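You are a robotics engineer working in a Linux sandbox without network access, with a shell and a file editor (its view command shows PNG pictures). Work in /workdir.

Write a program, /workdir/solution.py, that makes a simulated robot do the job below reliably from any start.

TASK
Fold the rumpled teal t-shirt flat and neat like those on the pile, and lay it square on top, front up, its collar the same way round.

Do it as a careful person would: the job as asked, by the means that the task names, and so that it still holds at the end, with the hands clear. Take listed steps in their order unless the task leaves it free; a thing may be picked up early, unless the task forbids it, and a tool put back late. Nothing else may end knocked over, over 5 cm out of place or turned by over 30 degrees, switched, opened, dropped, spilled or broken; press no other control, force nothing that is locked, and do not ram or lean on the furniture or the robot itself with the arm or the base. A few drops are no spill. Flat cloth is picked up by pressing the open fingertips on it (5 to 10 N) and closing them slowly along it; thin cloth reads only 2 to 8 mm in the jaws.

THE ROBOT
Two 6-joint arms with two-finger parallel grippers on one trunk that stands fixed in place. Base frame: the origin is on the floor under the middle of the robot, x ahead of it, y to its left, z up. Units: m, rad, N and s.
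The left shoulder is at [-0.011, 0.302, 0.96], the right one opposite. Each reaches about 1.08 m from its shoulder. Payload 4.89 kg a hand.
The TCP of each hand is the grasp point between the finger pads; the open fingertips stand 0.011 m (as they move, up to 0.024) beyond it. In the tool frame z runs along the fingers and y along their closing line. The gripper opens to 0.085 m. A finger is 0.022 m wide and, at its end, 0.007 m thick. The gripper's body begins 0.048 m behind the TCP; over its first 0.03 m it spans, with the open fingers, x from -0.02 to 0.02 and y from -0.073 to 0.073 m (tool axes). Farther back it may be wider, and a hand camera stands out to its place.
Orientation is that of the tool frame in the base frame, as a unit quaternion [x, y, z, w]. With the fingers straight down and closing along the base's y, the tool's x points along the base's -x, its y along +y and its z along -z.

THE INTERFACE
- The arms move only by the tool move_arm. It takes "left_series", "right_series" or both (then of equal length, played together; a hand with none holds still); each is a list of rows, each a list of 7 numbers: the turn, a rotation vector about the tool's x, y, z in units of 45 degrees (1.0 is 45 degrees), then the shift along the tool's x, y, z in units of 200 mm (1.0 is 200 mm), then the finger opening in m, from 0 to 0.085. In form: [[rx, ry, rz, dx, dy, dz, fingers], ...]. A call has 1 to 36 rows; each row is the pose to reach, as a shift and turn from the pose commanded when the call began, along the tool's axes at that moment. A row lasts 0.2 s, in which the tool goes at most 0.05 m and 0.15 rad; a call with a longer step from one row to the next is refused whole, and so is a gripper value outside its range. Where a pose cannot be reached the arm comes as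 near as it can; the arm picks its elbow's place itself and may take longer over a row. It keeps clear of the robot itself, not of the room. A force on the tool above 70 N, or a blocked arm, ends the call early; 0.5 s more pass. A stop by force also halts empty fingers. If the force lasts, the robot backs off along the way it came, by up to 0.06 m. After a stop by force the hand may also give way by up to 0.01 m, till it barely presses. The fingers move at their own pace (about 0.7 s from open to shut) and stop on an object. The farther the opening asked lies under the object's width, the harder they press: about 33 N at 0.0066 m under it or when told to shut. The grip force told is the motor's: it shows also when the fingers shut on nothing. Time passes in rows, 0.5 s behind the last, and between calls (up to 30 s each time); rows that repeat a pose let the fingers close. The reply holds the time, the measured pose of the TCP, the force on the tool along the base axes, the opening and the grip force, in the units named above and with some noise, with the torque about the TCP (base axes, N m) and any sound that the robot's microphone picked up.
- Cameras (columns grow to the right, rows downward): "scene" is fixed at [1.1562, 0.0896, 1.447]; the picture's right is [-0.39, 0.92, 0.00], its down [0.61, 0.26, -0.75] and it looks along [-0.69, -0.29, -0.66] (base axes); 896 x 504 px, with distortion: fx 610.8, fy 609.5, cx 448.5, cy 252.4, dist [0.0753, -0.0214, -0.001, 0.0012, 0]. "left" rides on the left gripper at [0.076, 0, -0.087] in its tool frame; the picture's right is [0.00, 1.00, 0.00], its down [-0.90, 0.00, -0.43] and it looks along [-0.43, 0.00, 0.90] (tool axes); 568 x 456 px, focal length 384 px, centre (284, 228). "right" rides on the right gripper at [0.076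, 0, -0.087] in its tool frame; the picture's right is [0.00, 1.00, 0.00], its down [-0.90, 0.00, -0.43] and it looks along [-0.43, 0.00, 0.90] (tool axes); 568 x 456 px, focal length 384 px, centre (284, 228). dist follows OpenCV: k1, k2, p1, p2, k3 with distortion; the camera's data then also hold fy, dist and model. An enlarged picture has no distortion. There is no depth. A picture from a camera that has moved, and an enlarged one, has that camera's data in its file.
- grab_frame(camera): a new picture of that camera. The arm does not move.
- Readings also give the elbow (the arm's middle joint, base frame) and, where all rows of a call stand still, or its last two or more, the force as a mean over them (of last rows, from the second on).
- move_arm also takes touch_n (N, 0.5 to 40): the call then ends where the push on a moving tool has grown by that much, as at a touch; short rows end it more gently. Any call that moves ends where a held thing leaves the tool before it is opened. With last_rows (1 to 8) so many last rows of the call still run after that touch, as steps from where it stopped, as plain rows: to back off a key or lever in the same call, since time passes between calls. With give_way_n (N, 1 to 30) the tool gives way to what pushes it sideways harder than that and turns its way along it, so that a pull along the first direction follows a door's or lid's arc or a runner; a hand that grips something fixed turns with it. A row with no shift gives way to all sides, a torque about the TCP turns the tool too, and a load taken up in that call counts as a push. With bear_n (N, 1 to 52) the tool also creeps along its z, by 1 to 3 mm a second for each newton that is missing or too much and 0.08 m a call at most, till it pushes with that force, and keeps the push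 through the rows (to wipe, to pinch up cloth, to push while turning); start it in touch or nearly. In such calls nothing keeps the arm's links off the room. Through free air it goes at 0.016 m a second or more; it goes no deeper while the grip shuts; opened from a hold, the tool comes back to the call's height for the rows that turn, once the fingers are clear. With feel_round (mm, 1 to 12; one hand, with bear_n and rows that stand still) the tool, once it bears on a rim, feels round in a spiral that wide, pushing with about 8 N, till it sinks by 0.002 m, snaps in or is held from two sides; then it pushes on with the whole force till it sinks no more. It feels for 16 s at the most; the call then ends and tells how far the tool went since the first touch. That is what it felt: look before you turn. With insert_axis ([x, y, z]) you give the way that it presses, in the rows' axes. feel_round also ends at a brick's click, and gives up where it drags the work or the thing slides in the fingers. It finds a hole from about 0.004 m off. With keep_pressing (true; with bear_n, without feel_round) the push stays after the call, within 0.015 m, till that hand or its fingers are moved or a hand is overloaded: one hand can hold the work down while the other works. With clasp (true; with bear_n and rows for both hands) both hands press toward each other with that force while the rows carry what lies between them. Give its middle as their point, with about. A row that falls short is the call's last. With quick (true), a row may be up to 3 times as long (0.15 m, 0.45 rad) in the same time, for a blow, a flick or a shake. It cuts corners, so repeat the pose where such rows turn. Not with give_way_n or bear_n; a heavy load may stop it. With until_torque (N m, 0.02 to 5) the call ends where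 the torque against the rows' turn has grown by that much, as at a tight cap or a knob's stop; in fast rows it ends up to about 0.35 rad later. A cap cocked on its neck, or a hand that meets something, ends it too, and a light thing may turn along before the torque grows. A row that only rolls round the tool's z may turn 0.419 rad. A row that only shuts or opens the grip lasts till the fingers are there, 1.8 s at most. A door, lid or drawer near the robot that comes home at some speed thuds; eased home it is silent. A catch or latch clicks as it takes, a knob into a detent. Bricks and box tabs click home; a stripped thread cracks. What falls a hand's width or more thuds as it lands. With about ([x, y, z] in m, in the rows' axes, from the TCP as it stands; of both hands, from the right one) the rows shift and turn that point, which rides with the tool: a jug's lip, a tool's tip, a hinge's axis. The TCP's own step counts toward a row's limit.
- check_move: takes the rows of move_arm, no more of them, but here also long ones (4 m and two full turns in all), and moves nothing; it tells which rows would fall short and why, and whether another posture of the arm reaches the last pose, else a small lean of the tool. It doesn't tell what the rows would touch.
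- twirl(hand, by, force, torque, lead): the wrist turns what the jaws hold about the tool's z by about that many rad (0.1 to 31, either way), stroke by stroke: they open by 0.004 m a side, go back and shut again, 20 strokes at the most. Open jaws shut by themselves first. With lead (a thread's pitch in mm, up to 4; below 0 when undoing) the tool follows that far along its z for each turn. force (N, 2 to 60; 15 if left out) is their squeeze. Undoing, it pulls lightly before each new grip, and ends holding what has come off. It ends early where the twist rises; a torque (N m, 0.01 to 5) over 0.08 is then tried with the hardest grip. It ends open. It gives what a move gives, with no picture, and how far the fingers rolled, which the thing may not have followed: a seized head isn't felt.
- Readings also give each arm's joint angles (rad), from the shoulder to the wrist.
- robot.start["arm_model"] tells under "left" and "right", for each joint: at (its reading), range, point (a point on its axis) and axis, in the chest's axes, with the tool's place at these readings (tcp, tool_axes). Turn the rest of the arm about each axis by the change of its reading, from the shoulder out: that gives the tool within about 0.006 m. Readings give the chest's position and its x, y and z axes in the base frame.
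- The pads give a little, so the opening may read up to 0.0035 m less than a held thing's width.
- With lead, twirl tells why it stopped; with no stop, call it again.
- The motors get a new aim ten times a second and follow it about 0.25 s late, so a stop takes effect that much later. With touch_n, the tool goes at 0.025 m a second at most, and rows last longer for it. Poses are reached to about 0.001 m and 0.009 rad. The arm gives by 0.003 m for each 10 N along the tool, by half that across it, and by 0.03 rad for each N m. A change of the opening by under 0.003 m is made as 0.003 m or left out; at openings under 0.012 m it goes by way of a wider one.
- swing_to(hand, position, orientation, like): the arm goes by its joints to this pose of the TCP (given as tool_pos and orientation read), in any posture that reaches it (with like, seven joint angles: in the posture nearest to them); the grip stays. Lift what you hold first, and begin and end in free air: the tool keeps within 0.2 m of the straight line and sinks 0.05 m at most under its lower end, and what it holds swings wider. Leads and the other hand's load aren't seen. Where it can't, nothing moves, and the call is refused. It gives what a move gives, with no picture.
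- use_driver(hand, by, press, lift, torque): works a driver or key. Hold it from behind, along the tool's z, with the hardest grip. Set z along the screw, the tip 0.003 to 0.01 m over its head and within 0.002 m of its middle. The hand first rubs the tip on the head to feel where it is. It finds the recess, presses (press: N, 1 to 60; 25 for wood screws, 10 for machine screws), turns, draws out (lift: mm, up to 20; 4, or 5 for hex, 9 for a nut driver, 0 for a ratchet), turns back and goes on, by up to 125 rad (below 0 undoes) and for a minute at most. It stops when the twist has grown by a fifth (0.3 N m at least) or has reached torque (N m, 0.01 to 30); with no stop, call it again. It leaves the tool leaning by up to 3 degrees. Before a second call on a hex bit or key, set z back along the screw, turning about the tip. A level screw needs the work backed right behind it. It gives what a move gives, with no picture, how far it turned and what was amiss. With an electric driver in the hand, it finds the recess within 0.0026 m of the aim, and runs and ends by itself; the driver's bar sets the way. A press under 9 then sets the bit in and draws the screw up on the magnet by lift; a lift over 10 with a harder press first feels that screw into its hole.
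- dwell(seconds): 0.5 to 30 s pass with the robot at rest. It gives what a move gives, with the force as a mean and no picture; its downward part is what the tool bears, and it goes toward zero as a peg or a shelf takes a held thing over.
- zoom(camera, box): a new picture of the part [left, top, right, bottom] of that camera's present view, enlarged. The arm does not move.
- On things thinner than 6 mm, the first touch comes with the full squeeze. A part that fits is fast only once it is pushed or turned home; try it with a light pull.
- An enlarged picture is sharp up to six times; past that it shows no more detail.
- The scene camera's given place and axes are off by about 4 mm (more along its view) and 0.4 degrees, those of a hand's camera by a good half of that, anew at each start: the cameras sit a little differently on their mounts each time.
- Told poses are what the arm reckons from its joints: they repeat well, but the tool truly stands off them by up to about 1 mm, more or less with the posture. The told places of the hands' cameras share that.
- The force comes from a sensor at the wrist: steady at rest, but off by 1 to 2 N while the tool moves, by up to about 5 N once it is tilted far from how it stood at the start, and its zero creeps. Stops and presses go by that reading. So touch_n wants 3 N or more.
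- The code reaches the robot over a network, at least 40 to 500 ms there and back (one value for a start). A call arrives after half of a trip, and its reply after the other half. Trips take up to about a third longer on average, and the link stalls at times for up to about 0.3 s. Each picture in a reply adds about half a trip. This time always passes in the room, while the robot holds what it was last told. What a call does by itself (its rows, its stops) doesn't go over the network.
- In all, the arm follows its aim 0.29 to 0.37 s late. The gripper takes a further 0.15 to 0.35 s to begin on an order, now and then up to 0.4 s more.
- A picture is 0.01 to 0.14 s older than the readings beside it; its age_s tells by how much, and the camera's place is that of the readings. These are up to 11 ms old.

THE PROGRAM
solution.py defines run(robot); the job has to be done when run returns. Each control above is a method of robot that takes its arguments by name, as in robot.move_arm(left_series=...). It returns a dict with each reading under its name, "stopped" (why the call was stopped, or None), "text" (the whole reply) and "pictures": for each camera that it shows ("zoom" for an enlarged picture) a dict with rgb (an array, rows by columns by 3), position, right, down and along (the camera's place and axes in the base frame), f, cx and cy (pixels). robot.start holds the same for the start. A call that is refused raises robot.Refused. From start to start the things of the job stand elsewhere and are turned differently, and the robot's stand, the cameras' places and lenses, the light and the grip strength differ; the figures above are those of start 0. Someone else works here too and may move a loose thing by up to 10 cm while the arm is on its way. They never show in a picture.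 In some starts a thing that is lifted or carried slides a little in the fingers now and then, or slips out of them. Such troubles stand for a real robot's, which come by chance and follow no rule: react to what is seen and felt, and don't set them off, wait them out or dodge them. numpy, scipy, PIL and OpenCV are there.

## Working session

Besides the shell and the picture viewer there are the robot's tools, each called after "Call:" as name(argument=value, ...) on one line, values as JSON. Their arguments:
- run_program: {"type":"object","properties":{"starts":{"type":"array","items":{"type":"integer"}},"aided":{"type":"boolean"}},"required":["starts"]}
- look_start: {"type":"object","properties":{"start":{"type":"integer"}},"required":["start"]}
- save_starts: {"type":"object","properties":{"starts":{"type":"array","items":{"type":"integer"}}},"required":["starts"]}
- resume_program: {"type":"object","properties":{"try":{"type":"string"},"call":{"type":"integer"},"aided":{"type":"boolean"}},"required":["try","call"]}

Start 0 reads:
clock: 0.0
left_tool_pos: [0.4744, 0.016, 1.111]
left_orientation: [-0.001, 1.0, 0.0, 0.0]
left_force: [0.0, 0.0, 0.0]
left_torque: [0.0, 0.0, 0.0]
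left_gripper_width: 0.0851
left_gripper_force: 0.1
left_joint angles: [0.539, 0.169, 0.0, 1.468, 1.637, 1.571, 0.541]
left_elbow: [0.1179, 0.3771, 1.3789]
right_tool_pos: [0.4394, -0.4003, 1.0697]
right_orientation: [-0.001, 1.0, -0.001, 0.0]
right_force: [0.0, 0.0, 0.0]
right_torque: [0.0, 0.0, 0.0]
right_gripper_width: 0.0851
right_gripper_force: 0.0
right_joint angles: [-0.307, -0.319, 0.0, 2.023, 1.705, 1.573, -0.309]
right_elbow: [-0.065, -0.373, 1.3641]
chest position: [-0.0, -0.0, 0.9599]
chest axes: [[1.0, 0.0004, 0.0], [-0.0004, 1.0, 0.0], [0.0, 0.0, 1.0]]
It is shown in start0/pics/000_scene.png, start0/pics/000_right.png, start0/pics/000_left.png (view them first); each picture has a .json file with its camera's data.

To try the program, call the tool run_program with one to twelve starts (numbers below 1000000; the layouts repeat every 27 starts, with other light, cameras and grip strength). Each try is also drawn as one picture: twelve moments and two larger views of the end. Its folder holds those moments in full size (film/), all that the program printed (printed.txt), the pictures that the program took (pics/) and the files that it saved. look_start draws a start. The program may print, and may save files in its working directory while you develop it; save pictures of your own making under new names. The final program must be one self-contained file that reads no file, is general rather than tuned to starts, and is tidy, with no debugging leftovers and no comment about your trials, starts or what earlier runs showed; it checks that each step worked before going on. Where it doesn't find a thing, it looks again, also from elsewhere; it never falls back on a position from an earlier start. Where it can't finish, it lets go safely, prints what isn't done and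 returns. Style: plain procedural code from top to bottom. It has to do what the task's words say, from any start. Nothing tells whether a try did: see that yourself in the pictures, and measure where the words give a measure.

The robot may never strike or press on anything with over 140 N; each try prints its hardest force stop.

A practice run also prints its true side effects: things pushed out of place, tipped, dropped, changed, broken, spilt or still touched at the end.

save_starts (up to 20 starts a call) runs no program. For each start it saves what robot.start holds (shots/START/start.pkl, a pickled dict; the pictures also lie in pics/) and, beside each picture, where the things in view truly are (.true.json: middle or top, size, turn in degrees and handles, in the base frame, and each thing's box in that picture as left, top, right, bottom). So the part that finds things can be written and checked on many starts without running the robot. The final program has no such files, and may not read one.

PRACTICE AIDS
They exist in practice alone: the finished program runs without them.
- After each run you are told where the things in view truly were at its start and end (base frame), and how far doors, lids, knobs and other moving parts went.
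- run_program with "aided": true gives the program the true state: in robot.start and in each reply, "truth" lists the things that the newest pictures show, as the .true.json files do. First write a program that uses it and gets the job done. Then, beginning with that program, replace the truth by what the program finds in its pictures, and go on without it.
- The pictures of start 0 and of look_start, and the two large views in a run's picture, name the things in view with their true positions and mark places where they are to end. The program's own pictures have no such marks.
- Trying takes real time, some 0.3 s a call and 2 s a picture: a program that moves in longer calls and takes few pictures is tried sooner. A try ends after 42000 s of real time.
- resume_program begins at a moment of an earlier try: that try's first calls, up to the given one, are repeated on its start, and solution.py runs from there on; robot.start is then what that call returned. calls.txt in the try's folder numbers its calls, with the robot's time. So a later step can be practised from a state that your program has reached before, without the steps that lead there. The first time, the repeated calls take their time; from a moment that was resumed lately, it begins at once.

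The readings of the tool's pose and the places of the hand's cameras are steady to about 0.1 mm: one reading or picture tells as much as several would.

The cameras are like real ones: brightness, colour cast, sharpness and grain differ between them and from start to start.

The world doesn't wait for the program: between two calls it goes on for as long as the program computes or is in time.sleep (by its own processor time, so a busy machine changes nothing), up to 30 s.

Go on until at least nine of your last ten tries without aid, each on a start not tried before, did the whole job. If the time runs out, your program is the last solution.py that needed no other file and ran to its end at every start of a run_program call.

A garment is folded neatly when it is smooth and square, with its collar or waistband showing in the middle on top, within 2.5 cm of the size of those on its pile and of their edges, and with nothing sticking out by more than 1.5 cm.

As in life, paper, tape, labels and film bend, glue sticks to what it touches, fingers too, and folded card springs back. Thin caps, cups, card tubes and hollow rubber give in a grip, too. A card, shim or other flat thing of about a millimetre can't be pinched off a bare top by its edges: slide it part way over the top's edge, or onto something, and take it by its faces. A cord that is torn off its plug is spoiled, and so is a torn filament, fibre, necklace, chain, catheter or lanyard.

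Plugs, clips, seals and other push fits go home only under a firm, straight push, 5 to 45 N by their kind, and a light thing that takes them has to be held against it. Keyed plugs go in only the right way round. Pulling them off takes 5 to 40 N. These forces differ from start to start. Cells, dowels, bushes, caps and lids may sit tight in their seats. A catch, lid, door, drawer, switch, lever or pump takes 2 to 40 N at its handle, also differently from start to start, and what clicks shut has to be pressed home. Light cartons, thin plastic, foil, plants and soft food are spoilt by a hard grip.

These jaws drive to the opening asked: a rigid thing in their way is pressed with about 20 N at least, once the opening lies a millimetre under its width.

```bash
cd /workdir && ls -laR . | head -50 && cat start0/pics/*.json; nproc; free -g; python3 -c "import cv2, scipy, numpy; print(cv2.__version__, scipy.__version__, numpy.__version__)"; pip list 2>/dev/null
```

```text
.:
total 16
drwxr-xr-x  4 agent agent 4096 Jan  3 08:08 .
drwxr-xr-x 22 root  root  4096 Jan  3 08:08 ..
drwxr-xr-x  2 agent agent 4096 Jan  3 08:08 pics
drwxr-xr-x  3 agent agent 4096 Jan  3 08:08 start0

./pics:
total 8
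drwxr-xr-x 2 agent agent 4096 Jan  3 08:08 .
drwxr-xr-x 4 agent agent 4096 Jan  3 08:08 ..

./start0:
total 12
drwxr-xr-x 3 agent agent 4096 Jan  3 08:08 .
drwxr-xr-x 4 agent agent 4096 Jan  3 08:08 ..
drwxr-xr-x 2 agent agent 4096 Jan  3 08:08 pics

./start0/pics:
total 1156
drwxr-xr-x 2 agent agent   4096 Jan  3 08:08 .
drwxr-xr-x 3 agent agent   4096 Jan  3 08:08 ..
-rw-r--r-- 1 agent agent    192 Jan  1  1970 000_left.json
-rw-r--r-- 1 agent agent 363039 Jan  1  1970 000_left.png
-rw-r--r-- 1 agent agent    195 Jan  1  1970 000_right.json
-rw-r--r-- 1 agent agent 320493 Jan  1  1970 000_right.png
-rw-r--r-- 1 agent agent    272 Jan  1  1970 000_scene.json
-rw-r--r-- 1 agent agent 471983 Jan  1  1970 000_scene.png
{"position": [0.3992, 0.0153, 1.198], "right": [-0.0014, 1.0, -0.001], "down": [0.903, 0.0016, 0.4296], "along": [0.4296, -0.0003, -0.903], "f": 383.8, "cx": 284.0, "cy": 228.0, "age_s": 0.02}{"position": [0.3632, -0.4012, 1.1562], "right": [-0.0013, 1.0, -0.0028], "down": [0.903, 0.0024, 0.4296], "along": [0.4296, -0.002, -0.903], "f": 383.8, "cx": 284.0, "cy": 228.0, "age_s": 0.049}{"position": [1.1562, 0.0896, 1.447], "right": [-0.388, 0.9217, 0.0], "down": [0.6083, 0.2561, -0.7512], "along": [-0.6924, -0.2915, -0.66], "f": 610.8, "cx": 448.5, "cy": 252.4, "fy": 609.5, "dist": [0.0753, -0.0214, -0.001, 0.0012, 0], "model": "radial", "age_s": 0.035}2
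               total        used        free      shared  buff/cache   available
Mem:               3           0           3           0           0           3
Swap:              0           0           0
4.12.0 1.16.1 2.3.5
```

View /workdir/start0/pics/000_scene.png

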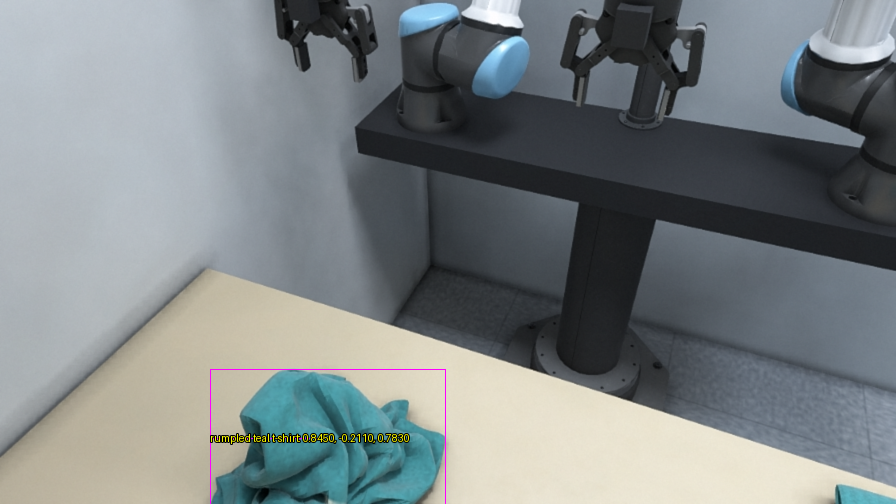

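View /workdir/start0/pics/000_left.png

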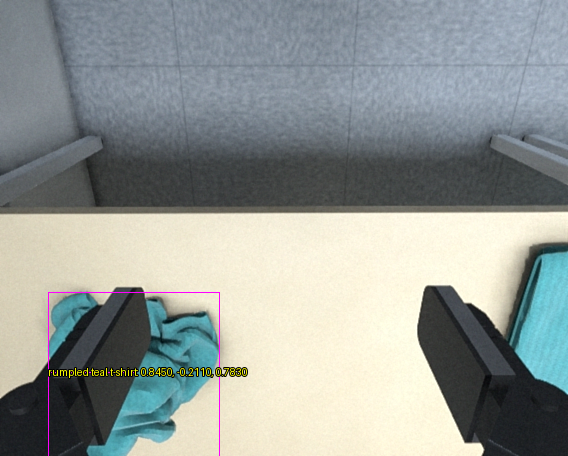

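View /workdir/start0/pics/000_right.png

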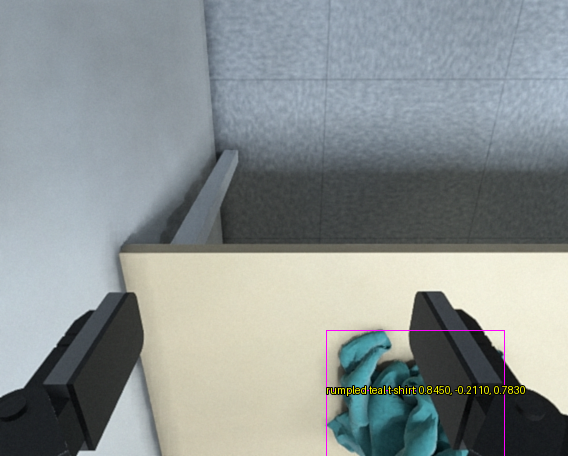

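Call:
save_starts(starts=[0,1,2,3,4,5,6,7,8,9,10,11,12,13,14,15,16,17,18,19])

```text
shots/0: start.pkl, pics/000_scene.true.json, pics/000_right.true.json, pics/000_left.true.json
shots/1: start.pkl, pics/000_scene.true.json, pics/000_right.true.json, pics/000_left.true.json
shots/2: start.pkl, pics/000_scene.true.json, pics/000_right.true.json, pics/000_left.true.json
shots/3: start.pkl, pics/000_scene.true.json, pics/000_right.true.json, pics/000_left.true.json
shots/4: start.pkl, pics/000_scene.true.json, pics/000_right.true.json, pics/000_left.true.json
shots/5: start.pkl, pics/000_scene.true.json, pics/000_right.true.json, pics/000_left.true.json
shots/6: start.pkl, pics/000_scene.true.json, pics/000_right.true.json, pics/000_left.true.json
shots/7: start.pkl, pics/000_scene.true.json, pics/000_right.true.json, pics/000_left.true.json
shots/8: start.pkl, pics/000_scene.true.json, pics/000_right.true.json, pics/000_left.true.json
shots/9: start.pkl, pics/000_scene.true.json, pics/000_right.true.json, pics/000_left.true.json
shots/10: start.pkl, pics/000_scene.true.json, pics/000_right.true.json, pics/000_left.true.json
shots/11: start.pkl, pics/000_scene.true.json, pics/000_right.true.json, pics/000_left.true.json
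shots/12: start.pkl, pics/000_scene.true.json, pics/000_right.true.json, pics/000_left.true.json
shots/13: start.pkl, pics/000_scene.true.json, pics/000_right.true.json, pics/000_left.true.json
shots/14: start.pkl, pics/000_scene.true.json, pics/000_right.true.json, pics/000_left.true.json
shots/15: start.pkl, pics/000_scene.true.json, pics/000_right.true.json, pics/000_left.true.json
shots/16: start.pkl, pics/000_scene.true.json, pics/000_right.true.json, pics/000_left.true.json
shots/17: start.pkl, pics/000_scene.true.json, pics/000_right.true.json, pics/000_left.true.json
shots/18: start.pkl, pics/000_scene.true.json, pics/000_right.true.json, pics/000_left.true.json
shots/19: start.pkl, pics/000_scene.true.json, pics/000_right.true.json, pics/000_left.true.json
```

Call:
look_start(start=1)

```text
clock: 0.0
left_tool_pos: [0.5602, 0.0242, 1.0239]
left_orientation: [0.0, 1.0, 0.0, 0.0]
left_force: [0.0, 0.0, 0.0]
left_torque: [0.0, 0.0, 0.0]
left_gripper_width: 0.0853
left_gripper_force: 0.1
left_joint angles: [0.457, 0.344, 0.0, 1.47, 1.813, 1.571, 0.459]
left_elbow: [0.1851, 0.35, 1.3599]
right_tool_pos: [0.5691, -0.4374, 1.0231]
right_orientation: [-0.001, 1.0, 0.001, -0.001]
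right_force: [0.0, 0.0, 0.0]
right_torque: [0.0, 0.0, 0.0]
right_gripper_width: 0.0853
right_gripper_force: 0.0
right_joint angles: [-0.3, 0.044, 0.0, 1.836, 1.878, 1.571, -0.302]
right_elbow: [0.0801, -0.419, 1.3851]
chest position: [0.0001, -0.0001, 0.9601]
chest axes: [[1.0, 0.0, 0.0], [0.0, 1.0, 0.0], [0.0, 0.0, 1.0]]
pictures: runs/002_start1/pics/000_scene.png, runs/002_start1/pics/000_right.png, runs/002_start1/pics/000_left.png
```

Call:
save_starts(starts=[20,21,22,23,24,25,26,27,28,29,54,55])

```text
shots/20: start.pkl, pics/000_scene.true.json, pics/000_right.true.json, pics/000_left.true.json
shots/21: start.pkl, pics/000_scene.true.json, pics/000_right.true.json, pics/000_left.true.json
shots/22: start.pkl, pics/000_scene.true.json, pics/000_right.true.json, pics/000_left.true.json
shots/23: start.pkl, pics/000_scene.true.json, pics/000_right.true.json, pics/000_left.true.json
shots/24: start.pkl, pics/000_scene.true.json, pics/000_right.true.json, pics/000_left.true.json
shots/25: start.pkl, pics/000_scene.true.json, pics/000_right.true.json, pics/000_left.true.json
shots/26: start.pkl, pics/000_scene.true.json, pics/000_right.true.json, pics/000_left.true.json
shots/27: start.pkl, pics/000_scene.true.json, pics/000_right.true.json, pics/000_left.true.json
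shots/28: start.pkl, pics/000_scene.true.json, pics/000_right.true.json, pics/000_left.true.json
shots/29: start.pkl, pics/000_scene.true.json, pics/000_right.true.json, pics/000_left.true.json
shots/54: start.pkl, pics/000_scene.true.json, pics/000_right.true.json, pics/000_left.true.json
shots/55: start.pkl, pics/000_scene.true.json, pics/000_right.true.json, pics/000_left.true.json
```

View /workdir/view/a.png

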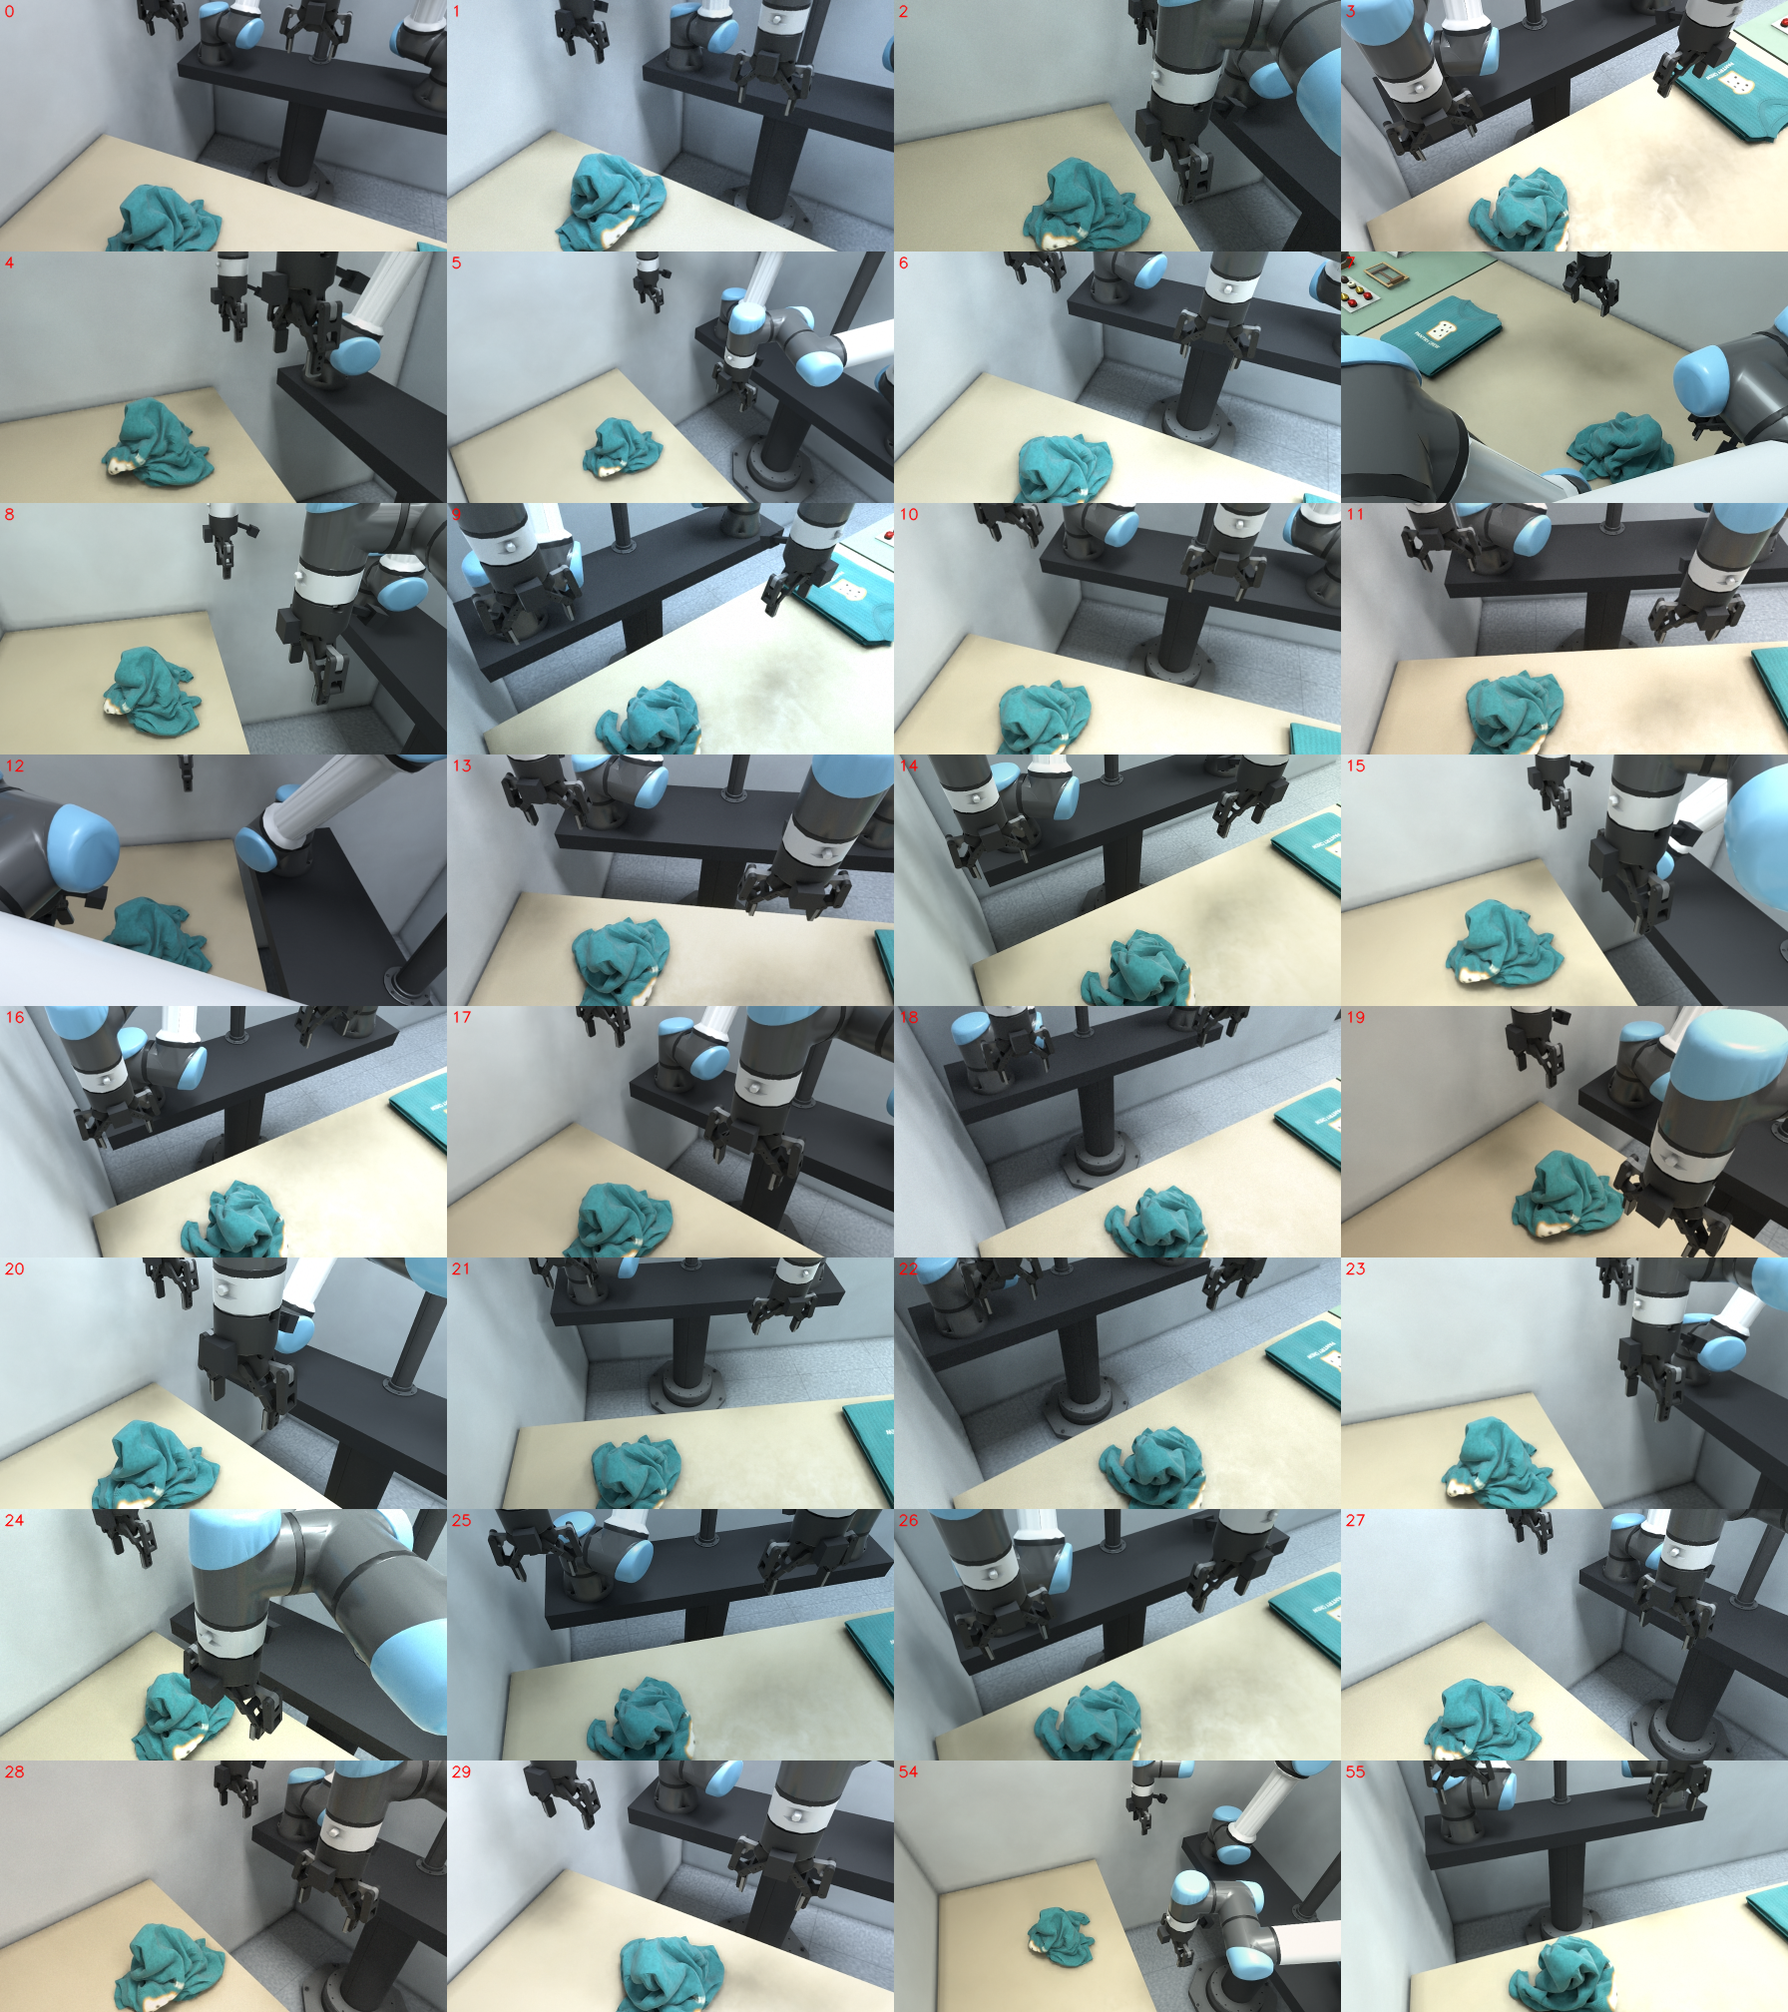

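```bash
cd /workdir && python3 -c "
import json, numpy as np
np.set_printoptions(precision=3,suppress=True,linewidth=200)
for s in list(range(27)):
    t=json.load(open(f'shots/{s}/pics/000_scene.true.json'))['things'][0]
    c=np.array(t['centre'])
    P=np.array(t['own_corners']+[t['neck']])-c
    print(s,c[:2],np.degrees(np.arctan2(P[:,1],P[:,0])).round(1),np.hypot(P[:,0],P[:,1]))
"
python3 -c "
import sys; sys.path.insert(0,'dev')
from montage import *
S=[3,7,12,24,19,8]
montage([f'shots/{s}/pics/000_{c}.png' for s in S for c in ['right','left']],4,'view/a.png',0.8,[s for s in S for c in 'ab'])
"
```

```text
0 [ 0.845 -0.211] [ 158.5    6.3 -148.4  123.4  -33.6] [0.131 0.027 0.147 0.102 0.143]
1 [ 0.752 -0.239] [-169.1   39.  -116.2  155.9   -1.2] [0.132 0.027 0.147 0.103 0.142]
2 [ 0.654 -0.162] [-172.6   36.  -119.6  152.7   -4.4] [0.132 0.027 0.146 0.102 0.142]
3 [ 0.518 -0.379] [ 166.9   15.1 -140.2  132.2  -24.9] [0.132 0.027 0.147 0.103 0.142]
4 [ 0.655 -0.273] [ 173.    19.1 -133.9  137.8  -19.2] [0.132 0.028 0.147 0.103 0.143]
5 [ 0.82 -0.2 ] [-179.6   30.3 -126.4  145.7  -11. ] [0.132 0.028 0.147 0.103 0.142]
6 [ 0.776 -0.24 ] [-174.4   34.3 -121.6  150.9   -6.5] [0.133 0.027 0.147 0.103 0.142]
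7 [ 0.403 -0.271] [ 154.8    2.1 -152.   120.1  -37.3] [0.132 0.027 0.147 0.102 0.142]
8 [ 0.813 -0.177] [ 167.8   16.5 -139.4  132.2  -24. ] [0.132 0.028 0.146 0.103 0.142]
9 [ 0.541 -0.276] [ 164.2   10.5 -142.7  129.   -28. ] [0.132 0.027 0.147 0.102 0.143]
10 [ 0.716 -0.304] [-176.1   33.1 -123.   148.9   -8.1] [0.132 0.027 0.147 0.103 0.142]
11 [ 0.589 -0.329] [ 170.4   19.1 -136.7  135.8  -21.5] [0.132 0.028 0.147 0.103 0.142]
12 [ 0.454 -0.183] [-173.9   34.3 -121.1  150.9   -6.5] [0.133 0.027 0.147 0.103 0.142]
13 [ 0.543 -0.272] [-175.2   33.1 -122.2  150.2   -7.3] [0.132 0.027 0.146 0.103 0.142]
14 [ 0.652 -0.314] [-176.1   33.1 -123.   148.9   -8.1] [0.132 0.027 0.147 0.103 0.142]
15 [ 0.525 -0.324] [ 178.7   28.4 -128.   144.1  -12.6] [0.132 0.027 0.146 0.102 0.142]
16 [ 0.564 -0.337] [-173.9   34.3 -121.1  151.4   -6.1] [0.132 0.027 0.147 0.102 0.142]
17 [ 0.626 -0.193] [-170.    39.  -117.3  154.7   -2. ] [0.132 0.027 0.146 0.103 0.142]
18 [ 0.803 -0.201] [ 161.6   10.9 -145.6  127.1  -30.5] [0.133 0.026 0.147 0.103 0.142]
19 [ 0.475 -0.305] [ 168.2   17.1 -138.6  133.   -23.5] [0.132 0.027 0.147 0.103 0.143]
20 [ 0.579 -0.282] [ 175.7   23.7 -131.1  141.3  -16.4] [0.132 0.027 0.147 0.102 0.142]
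21 [ 0.798 -0.27 ] [ 165.5   15.1 -141.1  131.1  -26. ] [0.132 0.027 0.146 0.103 0.141]
22 [ 0.805 -0.181] [ 156.7    4.2 -150.3  121.8  -35.6] [0.132 0.027 0.147 0.102 0.143]
23 [ 0.797 -0.197] [ 169.5   19.1 -137.5  134.6  -22.2] [0.132 0.028 0.147 0.103 0.143]
24 [ 0.378 -0.287] [-164.6   43.5 -111.3  160.7    3.6] [0.132 0.028 0.146 0.103 0.142]
25 [ 0.542 -0.314] [-157.7   51.  -105.   167.6   10.1] [0.132 0.027 0.147 0.102 0.142]
26 [ 0.474 -0.334] [ 166.5   15.1 -140.8  131.4  -25.5] [0.133 0.027 0.147 0.103 0.142]
```

View /workdir/view/a.png

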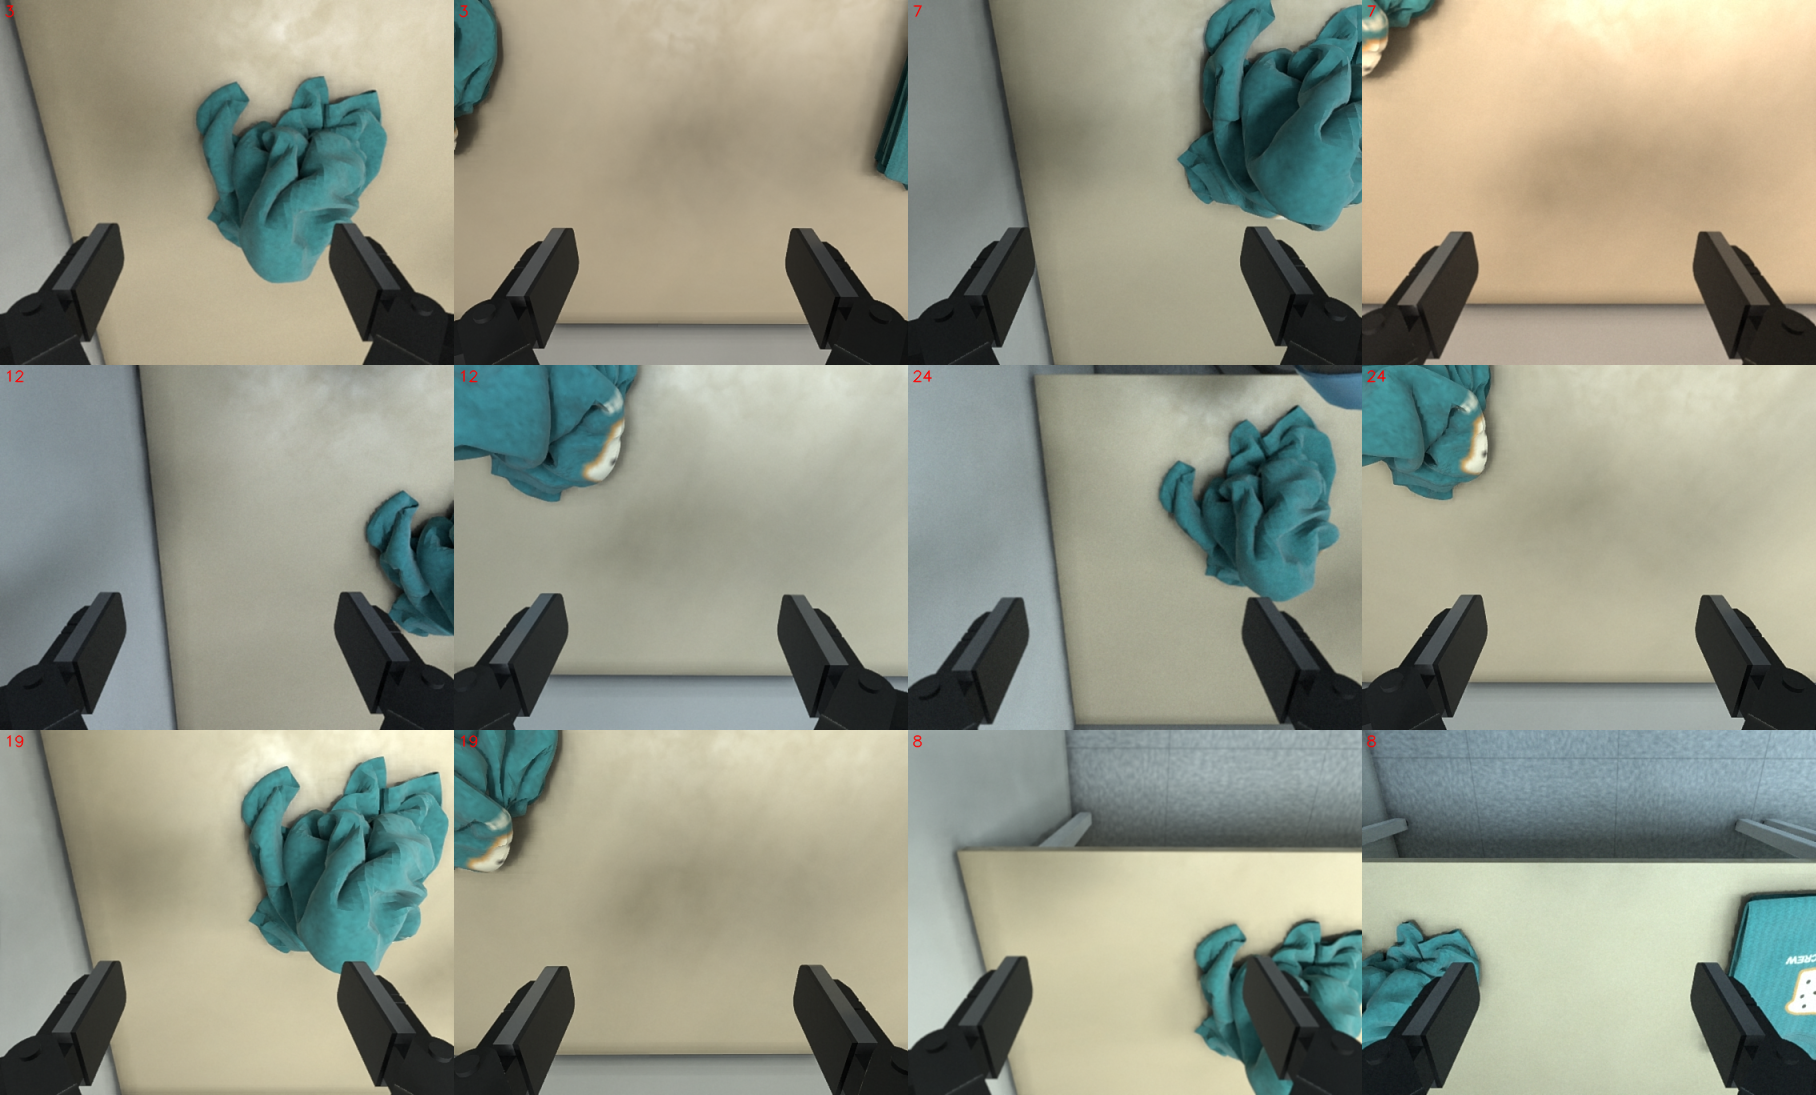

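View /workdir/shots/7/pics/000_scene.png

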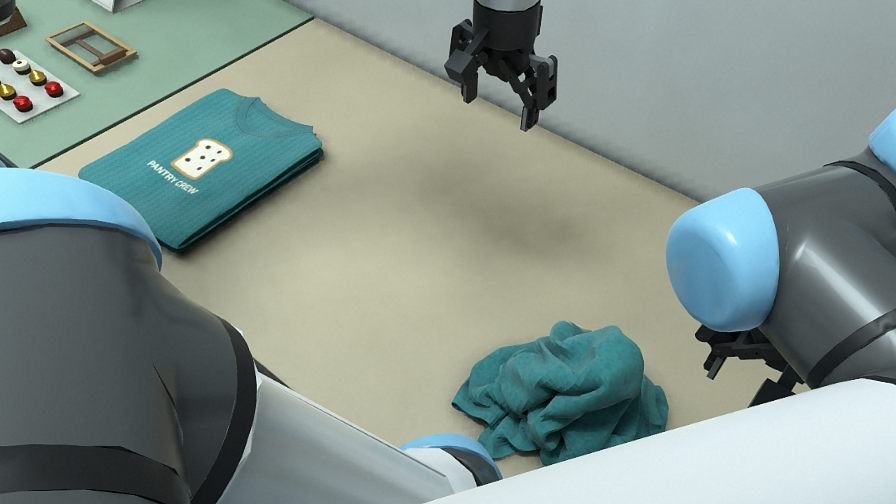

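```bash
cd /workdir && cat > dev/base.py <<'E'
import time, os, pickle
import numpy as np
import cv2
from scipy.spatial.transform import Rotation as Rot, Slerp
np.set_printoptions(precision=4, suppress=True, linewidth=200)
S = {}
DOWN = np.diag([-1.0, 1.0, -1.0])

def note(r):
    S['r'] = {**S.get('r', {}), **r}
    return r

def pose(hand):
    r = S['r']
    return np.array(r[hand + '_tool_pos']), Rot.from_quat(r[hand + '_orientation']).as_matrix()

def turn(yaw=0.0, tilt=0.0, toward=0.0):
    """fingers down, rolled by yaw about the vertical, then leaning by tilt so that they point toward that bearing"""
    ax = np.array([np.sin(toward), -np.cos(toward), 0.0])
    return Rot.from_rotvec(ax * tilt).as_matrix() @ Rot.from_euler('z', yaw).as_matrix() @ DOWN

def play(robot, paths, **kw):
    n = len(next(iter(paths.values())))
    for a in range(0, n, 36):
        args = {}
        for hand, path in paths.items():
            p0, R0 = pose(hand)
            rows = []
            for p, R, g in path[a:a + 36]:
                rows.append([*(Rot.from_matrix(R0.T @ R).as_rotvec() / (np.pi / 4)), *(R0.T @ (p - p0) / 0.2), g])
                S['grip' + hand] = g
            args[hand + '_series'] = [[float(v) for v in row] for row in rows]
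        t = time.time()
        r = note(robot.move_arm(**args, **kw))
        print('  move', len(rows), 'rows; real %.1f' % (time.time() - t), 'clock', r['clock'], 'stopped', r['stopped'], list(r['pictures']),
              *[(h, r[h + '_tool_pos'], r[h + '_force'], r[h + '_gripper_width']) for h in paths], flush=True)
        if r['stopped']:
            break
    return r

def go(robot, step=0.045, spin=0.14, hold=0, opts={}, **goals):
    n = 1
    full = {}
    for hand, (p, R, g) in goals.items():
        p0, R0 = pose(hand)
        p = p0 if p is None else np.array(p, float)
        R = R0 if R is None else R
        g = S.get('grip' + hand, 0.085) if g is None else g
        w = Rot.from_matrix(R0.T @ R).as_rotvec()
        n = max(n, int(np.ceil(np.linalg.norm(p - p0) / step)), int(np.ceil(np.linalg.norm(w) / spin)))
        full[hand] = p0, R0, p, w, g
    paths = {h: [(p0 + (p - p0) * t, R0 @ Rot.from_rotvec(w * t).as_matrix(), g) for t in list(np.arange(1, n + 1) / n) + [1] * hold]
             for h, (p0, R0, p, w, g) in full.items()}
    return play(robot, paths, **opts)

def snap(robot, cam):
    t = time.time()
    r = robot.grab_frame(camera=cam)
    print('  snap', cam, 'real %.1f' % (time.time() - t), r.get('truth'), flush=True)
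    return r['pictures'][cam]
E
cat dev/base.py > solution.py; cat >> solution.py <<'E'

def run(robot):
    note(robot.start)
    print(os.getcwd(), robot.start.get('truth'))
    look = turn(0, -0.44, 0)
    r = go(robot, left=([0.45, 0.30, 1.35], look, None), right=([0.45, -0.30, 1.35], look, None))
    print(r['text'])
    snap(robot, 'left'); snap(robot, 'right')
    go(robot, right=([0.5, -0.38, 1.05], look, None))
    snap(robot, 'right')
    r = robot.zoom(camera='right', box=[142, 60, 426, 288])
    print(r['text'], {k: (v.shape if k == 'rgb' else v) for k, v in r['pictures']['zoom'].items()})
    go(robot, right=([0.54, -0.38, 0.95], turn(), None))
    go(robot, right=([0.54, -0.38, 0.85], turn(), None))
    go(robot, right=(None, None, 0.0))
    go(robot, right=([0.5, -0.2, 1.4], None, None), left=([0.5, 0.45, 1.15], turn(-np.pi/2, 1.13, -np.pi/2), None))
    snap(robot, 'left'); snap(robot, 'scene')
    r = robot.dwell(seconds=2); print(r['text'])
    snap(robot, 'left')
E
```

```text
(no output)
```

Call:
run_program(starts=[3], aided=true)

```text
start 3: the program ran to its end; ended at 23 s after 14 calls; force stops 0; side effects: shirt is still touched; picture: runs/004_start3/film.png
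truly, at the start (base frame, m): rumpled teal t-shirt middle [0.518, -0.379, 0.783], its own corners (two of the hem, then the upper outer ends) [[0.389, -0.349, 0.745], [0.544, -0.372, 0.747], [0.405, -0.473, 0.742], [0.449, -0.303, 0.741]], the middle of its top edge [0.647, -0.439, 0.746], 14% lying open
truly, at the end (base frame, m): rumpled teal t-shirt middle [0.492, -0.194, 1.204], its own corners (two of the hem, then the upper outer ends) [[0.442, -0.27, 1.049], [0.494, -0.159, 1.185], [0.562, -0.24, 1.058], [0.408, -0.171, 0.984]], the middle of its top edge [0.574, -0.102, 1.093], 9% lying open; folded teal t-shirt middle [0.513, 0.386, 0.769], turned -89.0 degrees; folded teal t-shirt middle [0.531, 0.391, 0.749], turned -91.0 degrees
 'neck': [0.578, -0.115, 1.09]}, {'name': 'folded teal t-shirt', 'centre': [0.513, 0.386, 0.769], 'size': [0.286, 0.372, 0.02], 'yaw': -89.0, 'tilt': 0, 'foot_top_z': [0.76, 0.779]}, {'name': 'folded teal t-shirt', 'centre': [0.531, 0.391, 0.749], 'size': [0.286, 0.372, 0.02], 'yaw': -91.0, 'tilt': 0, 'foot_top_z': [0.736, 0.762]}]
  snap scene real 8.9 [{'name': 'rumpled teal t-shirt', 'centre': [0.493, -0.195, 1.204], 'corners': [[0.375, -0.254, 1.096], [0.575, -0.239, 1.068], [0.583, -0.111, 1.092], [0.463, -0.1, 1.026]], 'top_z': 1.414, 'own_corners': [[0.444, -0.271, 1.049], [0.494, -0.159, 1.185], [0.562, -0.242, 1.058], [0.416, -0.179, 0.983]], 'lies_open': 0.08, 'neck': [0.575, -0.104, 1.093]}, {'name': 'folded teal t-shirt', 'centre': [0.513, 0.386, 0.769], 'size': [0.286, 0.372, 0.02], 'yaw': -89.0, 'tilt': 0, 'foot_top_z': [0.76, 0.779]}, {'name': 'folded teal t-shirt', 'centre': [0.531, 0.391, 0.749], 'size': [0.286, 0.372, 0.02], 'yaw': -91.0, 'tilt': 0, 'foot_top_z': [0.736, 0.762]}]
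clock: 22.5
left_tool_pos: [0.4998, 0.4497, 1.1498]
left_orientation: [0.594, 0.598, -0.38, 0.381]
left_force: [0.4, -2.1, 1.4]
left_mean force: [0.41, -2.1, 1.44]
left_torque: [0.31, -0.03, -0.07]
left_gripper_width: 0.0852
left_gripper_force: 0.1
left_joint angles: [-0.785, 0.099, 0.0, 1.593, 0.705, 0.869, -2.738]
left_elbow: [0.0949, 0.4449, 1.383]
right_tool_pos: [0.5008, -0.1994, 1.4]
right_orientation: [0.001, 1.0, 0.001, 0.003]
right_force: [-0.2, 0.3, -1.7]
right_mean force: [-0.25, 0.21, -1.56]
right_torque: [-0.04, -0.03, -0.02]
right_gripper_width: 0.0068
right_gripper_force: 18.5
right_joint angles: [0.188, 0.197, 0.0, 0.632, 0.836, 1.569, 0.19]
right_elbow: [0.1411, -0.3982, 1.3772]
chest position: [0.0002, -0.0, 0.9599]
chest axes: [[1.0, 0.0, 0.0], [0.0, 1.0, 0.0], [0.0, 0.0, 1.0]]
  snap left real 5.2 [{'name': 'rumpled teal t-shirt', 'centre': [0.492, -0.194, 1.204], 'corners': [[0.444, -0.113, 1.017], [0.376, -0.256, 1.101], [0.584, -0.228, 1.07], [0.573, -0.102, 1.093]], 'top_z': 1.414, 'own_corners': [[0.443, -0.271, 1.049], [0.494, -0.159, 1.185], [0.563, -0.239, 1.058], [0.408, -0.172, 0.984]], 'lies_open': 0.09, 'neck': [0.573, -0.102, 1.093]}, {'name': 'folded teal t-shirt', 'centre': [0.513, 0.386, 0.769], 'size': [0.286, 0.372, 0.02], 'yaw': -89.0, 'tilt': 0, 'foot_top_z': [0.76, 0.779]}, {'name': 'folded teal t-shirt', 'centre': [0.531, 0.391, 0.749], 'size': [0.286, 0.372, 0.02], 'yaw': -91.0, 'tilt': 0, 'foot_top_z': [0.736, 0.762]}]
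```

```bash
cd /workdir; ls -R runs/004_start3; cat runs/004_start3/calls.txt; grep -E '^(  |/)' runs/004_start3/printed.txt | cut -c1-260; grep position runs/004_start3/printed.txt | cut -c1-600
```

```text
runs/004_start3:
calls.txt
film
film.png
pics
printed.txt
solution.py

runs/004_start3/film:
00_0s.png
01_0s.png
02_6s.png
03_6s.png
04_6s.png
05_15s.png
06_15s.png
07_20s.png
08_20s.png
09_20s.png
10_23s.png
11_23s.png

runs/004_start3/pics:
000_left.json
000_left.png
000_right.json
000_right.png
000_scene.json
000_scene.png
002_left.json
002_left.png
003_right.json
003_right.png
006_right.json
006_right.png
007_zoom.json
007_zoom.png
013_left.json
013_left.png
014_scene.json
014_scene.png
016_left.json
016_left.png
1 2.8 s move_arm
2 3.0 s grab_frame
3 3.3 s grab_frame
4 5.6 s move_arm
5 5.8 s grab_frame
6 6.1 s zoom
7 7.8 s move_arm
8 9.3 s move_arm
9 15.1 s move_arm
10 19.2 s move_arm
11 19.4 s grab_frame
12 19.7 s grab_frame
13 22.5 s dwell
14 22.6 s grab_frame
/workdir/runs/004_start3 [{'name': 'rumpled teal t-shirt', 'centre': [0.518, -0.379, 0.783], 'corners': [[0.405, -0.278, 0.75], [0.423, -0.493, 0.743], [0.636, -0.457, 0.742], [0.619, -0.331, 0.785]], 'top_z': 0.905, 'own_corners': [[0.389, -0.349, 0.745], [0.
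  move 10 rows; real 1.5 clock 2.8 stopped None [] ('left', [0.45, 0.2996, 1.3498], [-0.3, -1.0, 1.1], 0.0852) ('right', [0.45, -0.3006, 1.3504], [0.2, 0.5, -0.4], 0.0852)
  snap left real 0.7 [{'name': 'rumpled teal t-shirt', 'centre': [0.518, -0.379, 0.783], 'corners': [[0.405, -0.278, 0.75], [0.423, -0.493, 0.743], [0.636, -0.457, 0.742], [0.619, -0.331, 0.785]], 'top_z': 0.905, 'own_corners': [[0.389, -0.349, 0.745], [0.544,
  snap right real 0.5 [{'name': 'rumpled teal t-shirt', 'centre': [0.518, -0.379, 0.783], 'corners': [[0.405, -0.278, 0.75], [0.423, -0.493, 0.743], [0.636, -0.457, 0.742], [0.619, -0.331, 0.785]], 'top_z': 0.905, 'own_corners': [[0.389, -0.349, 0.745], [0.544
  move 7 rows; real 1.2 clock 5.6 stopped None [] ('right', [0.4976, -0.3804, 1.0497], [0.3, 0.4, 0.2], 0.0852)
  snap right real 0.7 [{'name': 'rumpled teal t-shirt', 'centre': [0.518, -0.379, 0.783], 'corners': [[0.405, -0.278, 0.75], [0.423, -0.493, 0.743], [0.636, -0.457, 0.742], [0.619, -0.331, 0.785]], 'top_z': 0.905, 'own_corners': [[0.389, -0.349, 0.745], [0.544
  move 4 rows; real 0.9 clock 7.8 stopped None [] ('right', [0.5403, -0.38, 0.9512], [-0.3, 0.2, 0.3], 0.0852)
  move 3 rows; real 6.6 clock 9.3 stopped None [] ('right', [0.5409, -0.3803, 0.8488], [0.1, 0.0, 0.5], 0.0852)
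  move 1 rows; real 74.8 clock 15.1 stopped None [] ('right', [0.5409, -0.3804, 0.8492], [-0.1, -0.1, 0.5], 0.0068)
  move 15 rows; real 54.2 clock 19.2 stopped None [] ('right', [0.5008, -0.1999, 1.4004], [-0.4, 0.0, -1.6], 0.0068) ('left', [0.5, 0.4498, 1.1498], [0.3, -2.3, 1.5], 0.0852)
  snap left real 5.3 [{'name': 'rumpled teal t-shirt', 'centre': [0.492, -0.201, 1.205], 'corners': [[0.441, -0.129, 1.014], [0.373, -0.267, 1.105], [0.576, -0.251, 1.07], [0.578, -0.115, 1.09]], 'top_z': 1.414, 'own_corners': [[0.444, -0.284, 1.053], [0.494, 
  snap scene real 8.9 [{'name': 'rumpled teal t-shirt', 'centre': [0.493, -0.195, 1.204], 'corners': [[0.375, -0.254, 1.096], [0.575, -0.239, 1.068], [0.583, -0.111, 1.092], [0.463, -0.1, 1.026]], 'top_z': 1.414, 'own_corners': [[0.444, -0.271, 1.049], [0.494,
  snap left real 5.2 [{'name': 'rumpled teal t-shirt', 'centre': [0.492, -0.194, 1.204], 'corners': [[0.444, -0.113, 1.017], [0.376, -0.256, 1.101], [0.584, -0.228, 1.07], [0.573, -0.102, 1.093]], 'top_z': 1.414, 'own_corners': [[0.443, -0.271, 1.049], [0.494,
chest position: [0.0002, -0.0, 0.9599]
2.00 times; it has an f, cx and cy of its own {'position': array([ 0.4666, -0.3813,  1.1607]), 'right': array([ 0.0004,  1.    , -0.0039]), 'down': array([ 1.    , -0.0004, -0.001 ]), 'along': array([-0.001 , -0.0039, -1.    ]), 'f': 767.6, 'cx': 284.0, 'cy': 336.0, 'age_s': 0.021, 'rgb': (456, 568, 3)}
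chest position: [0.0002, -0.0, 0.9599]
```

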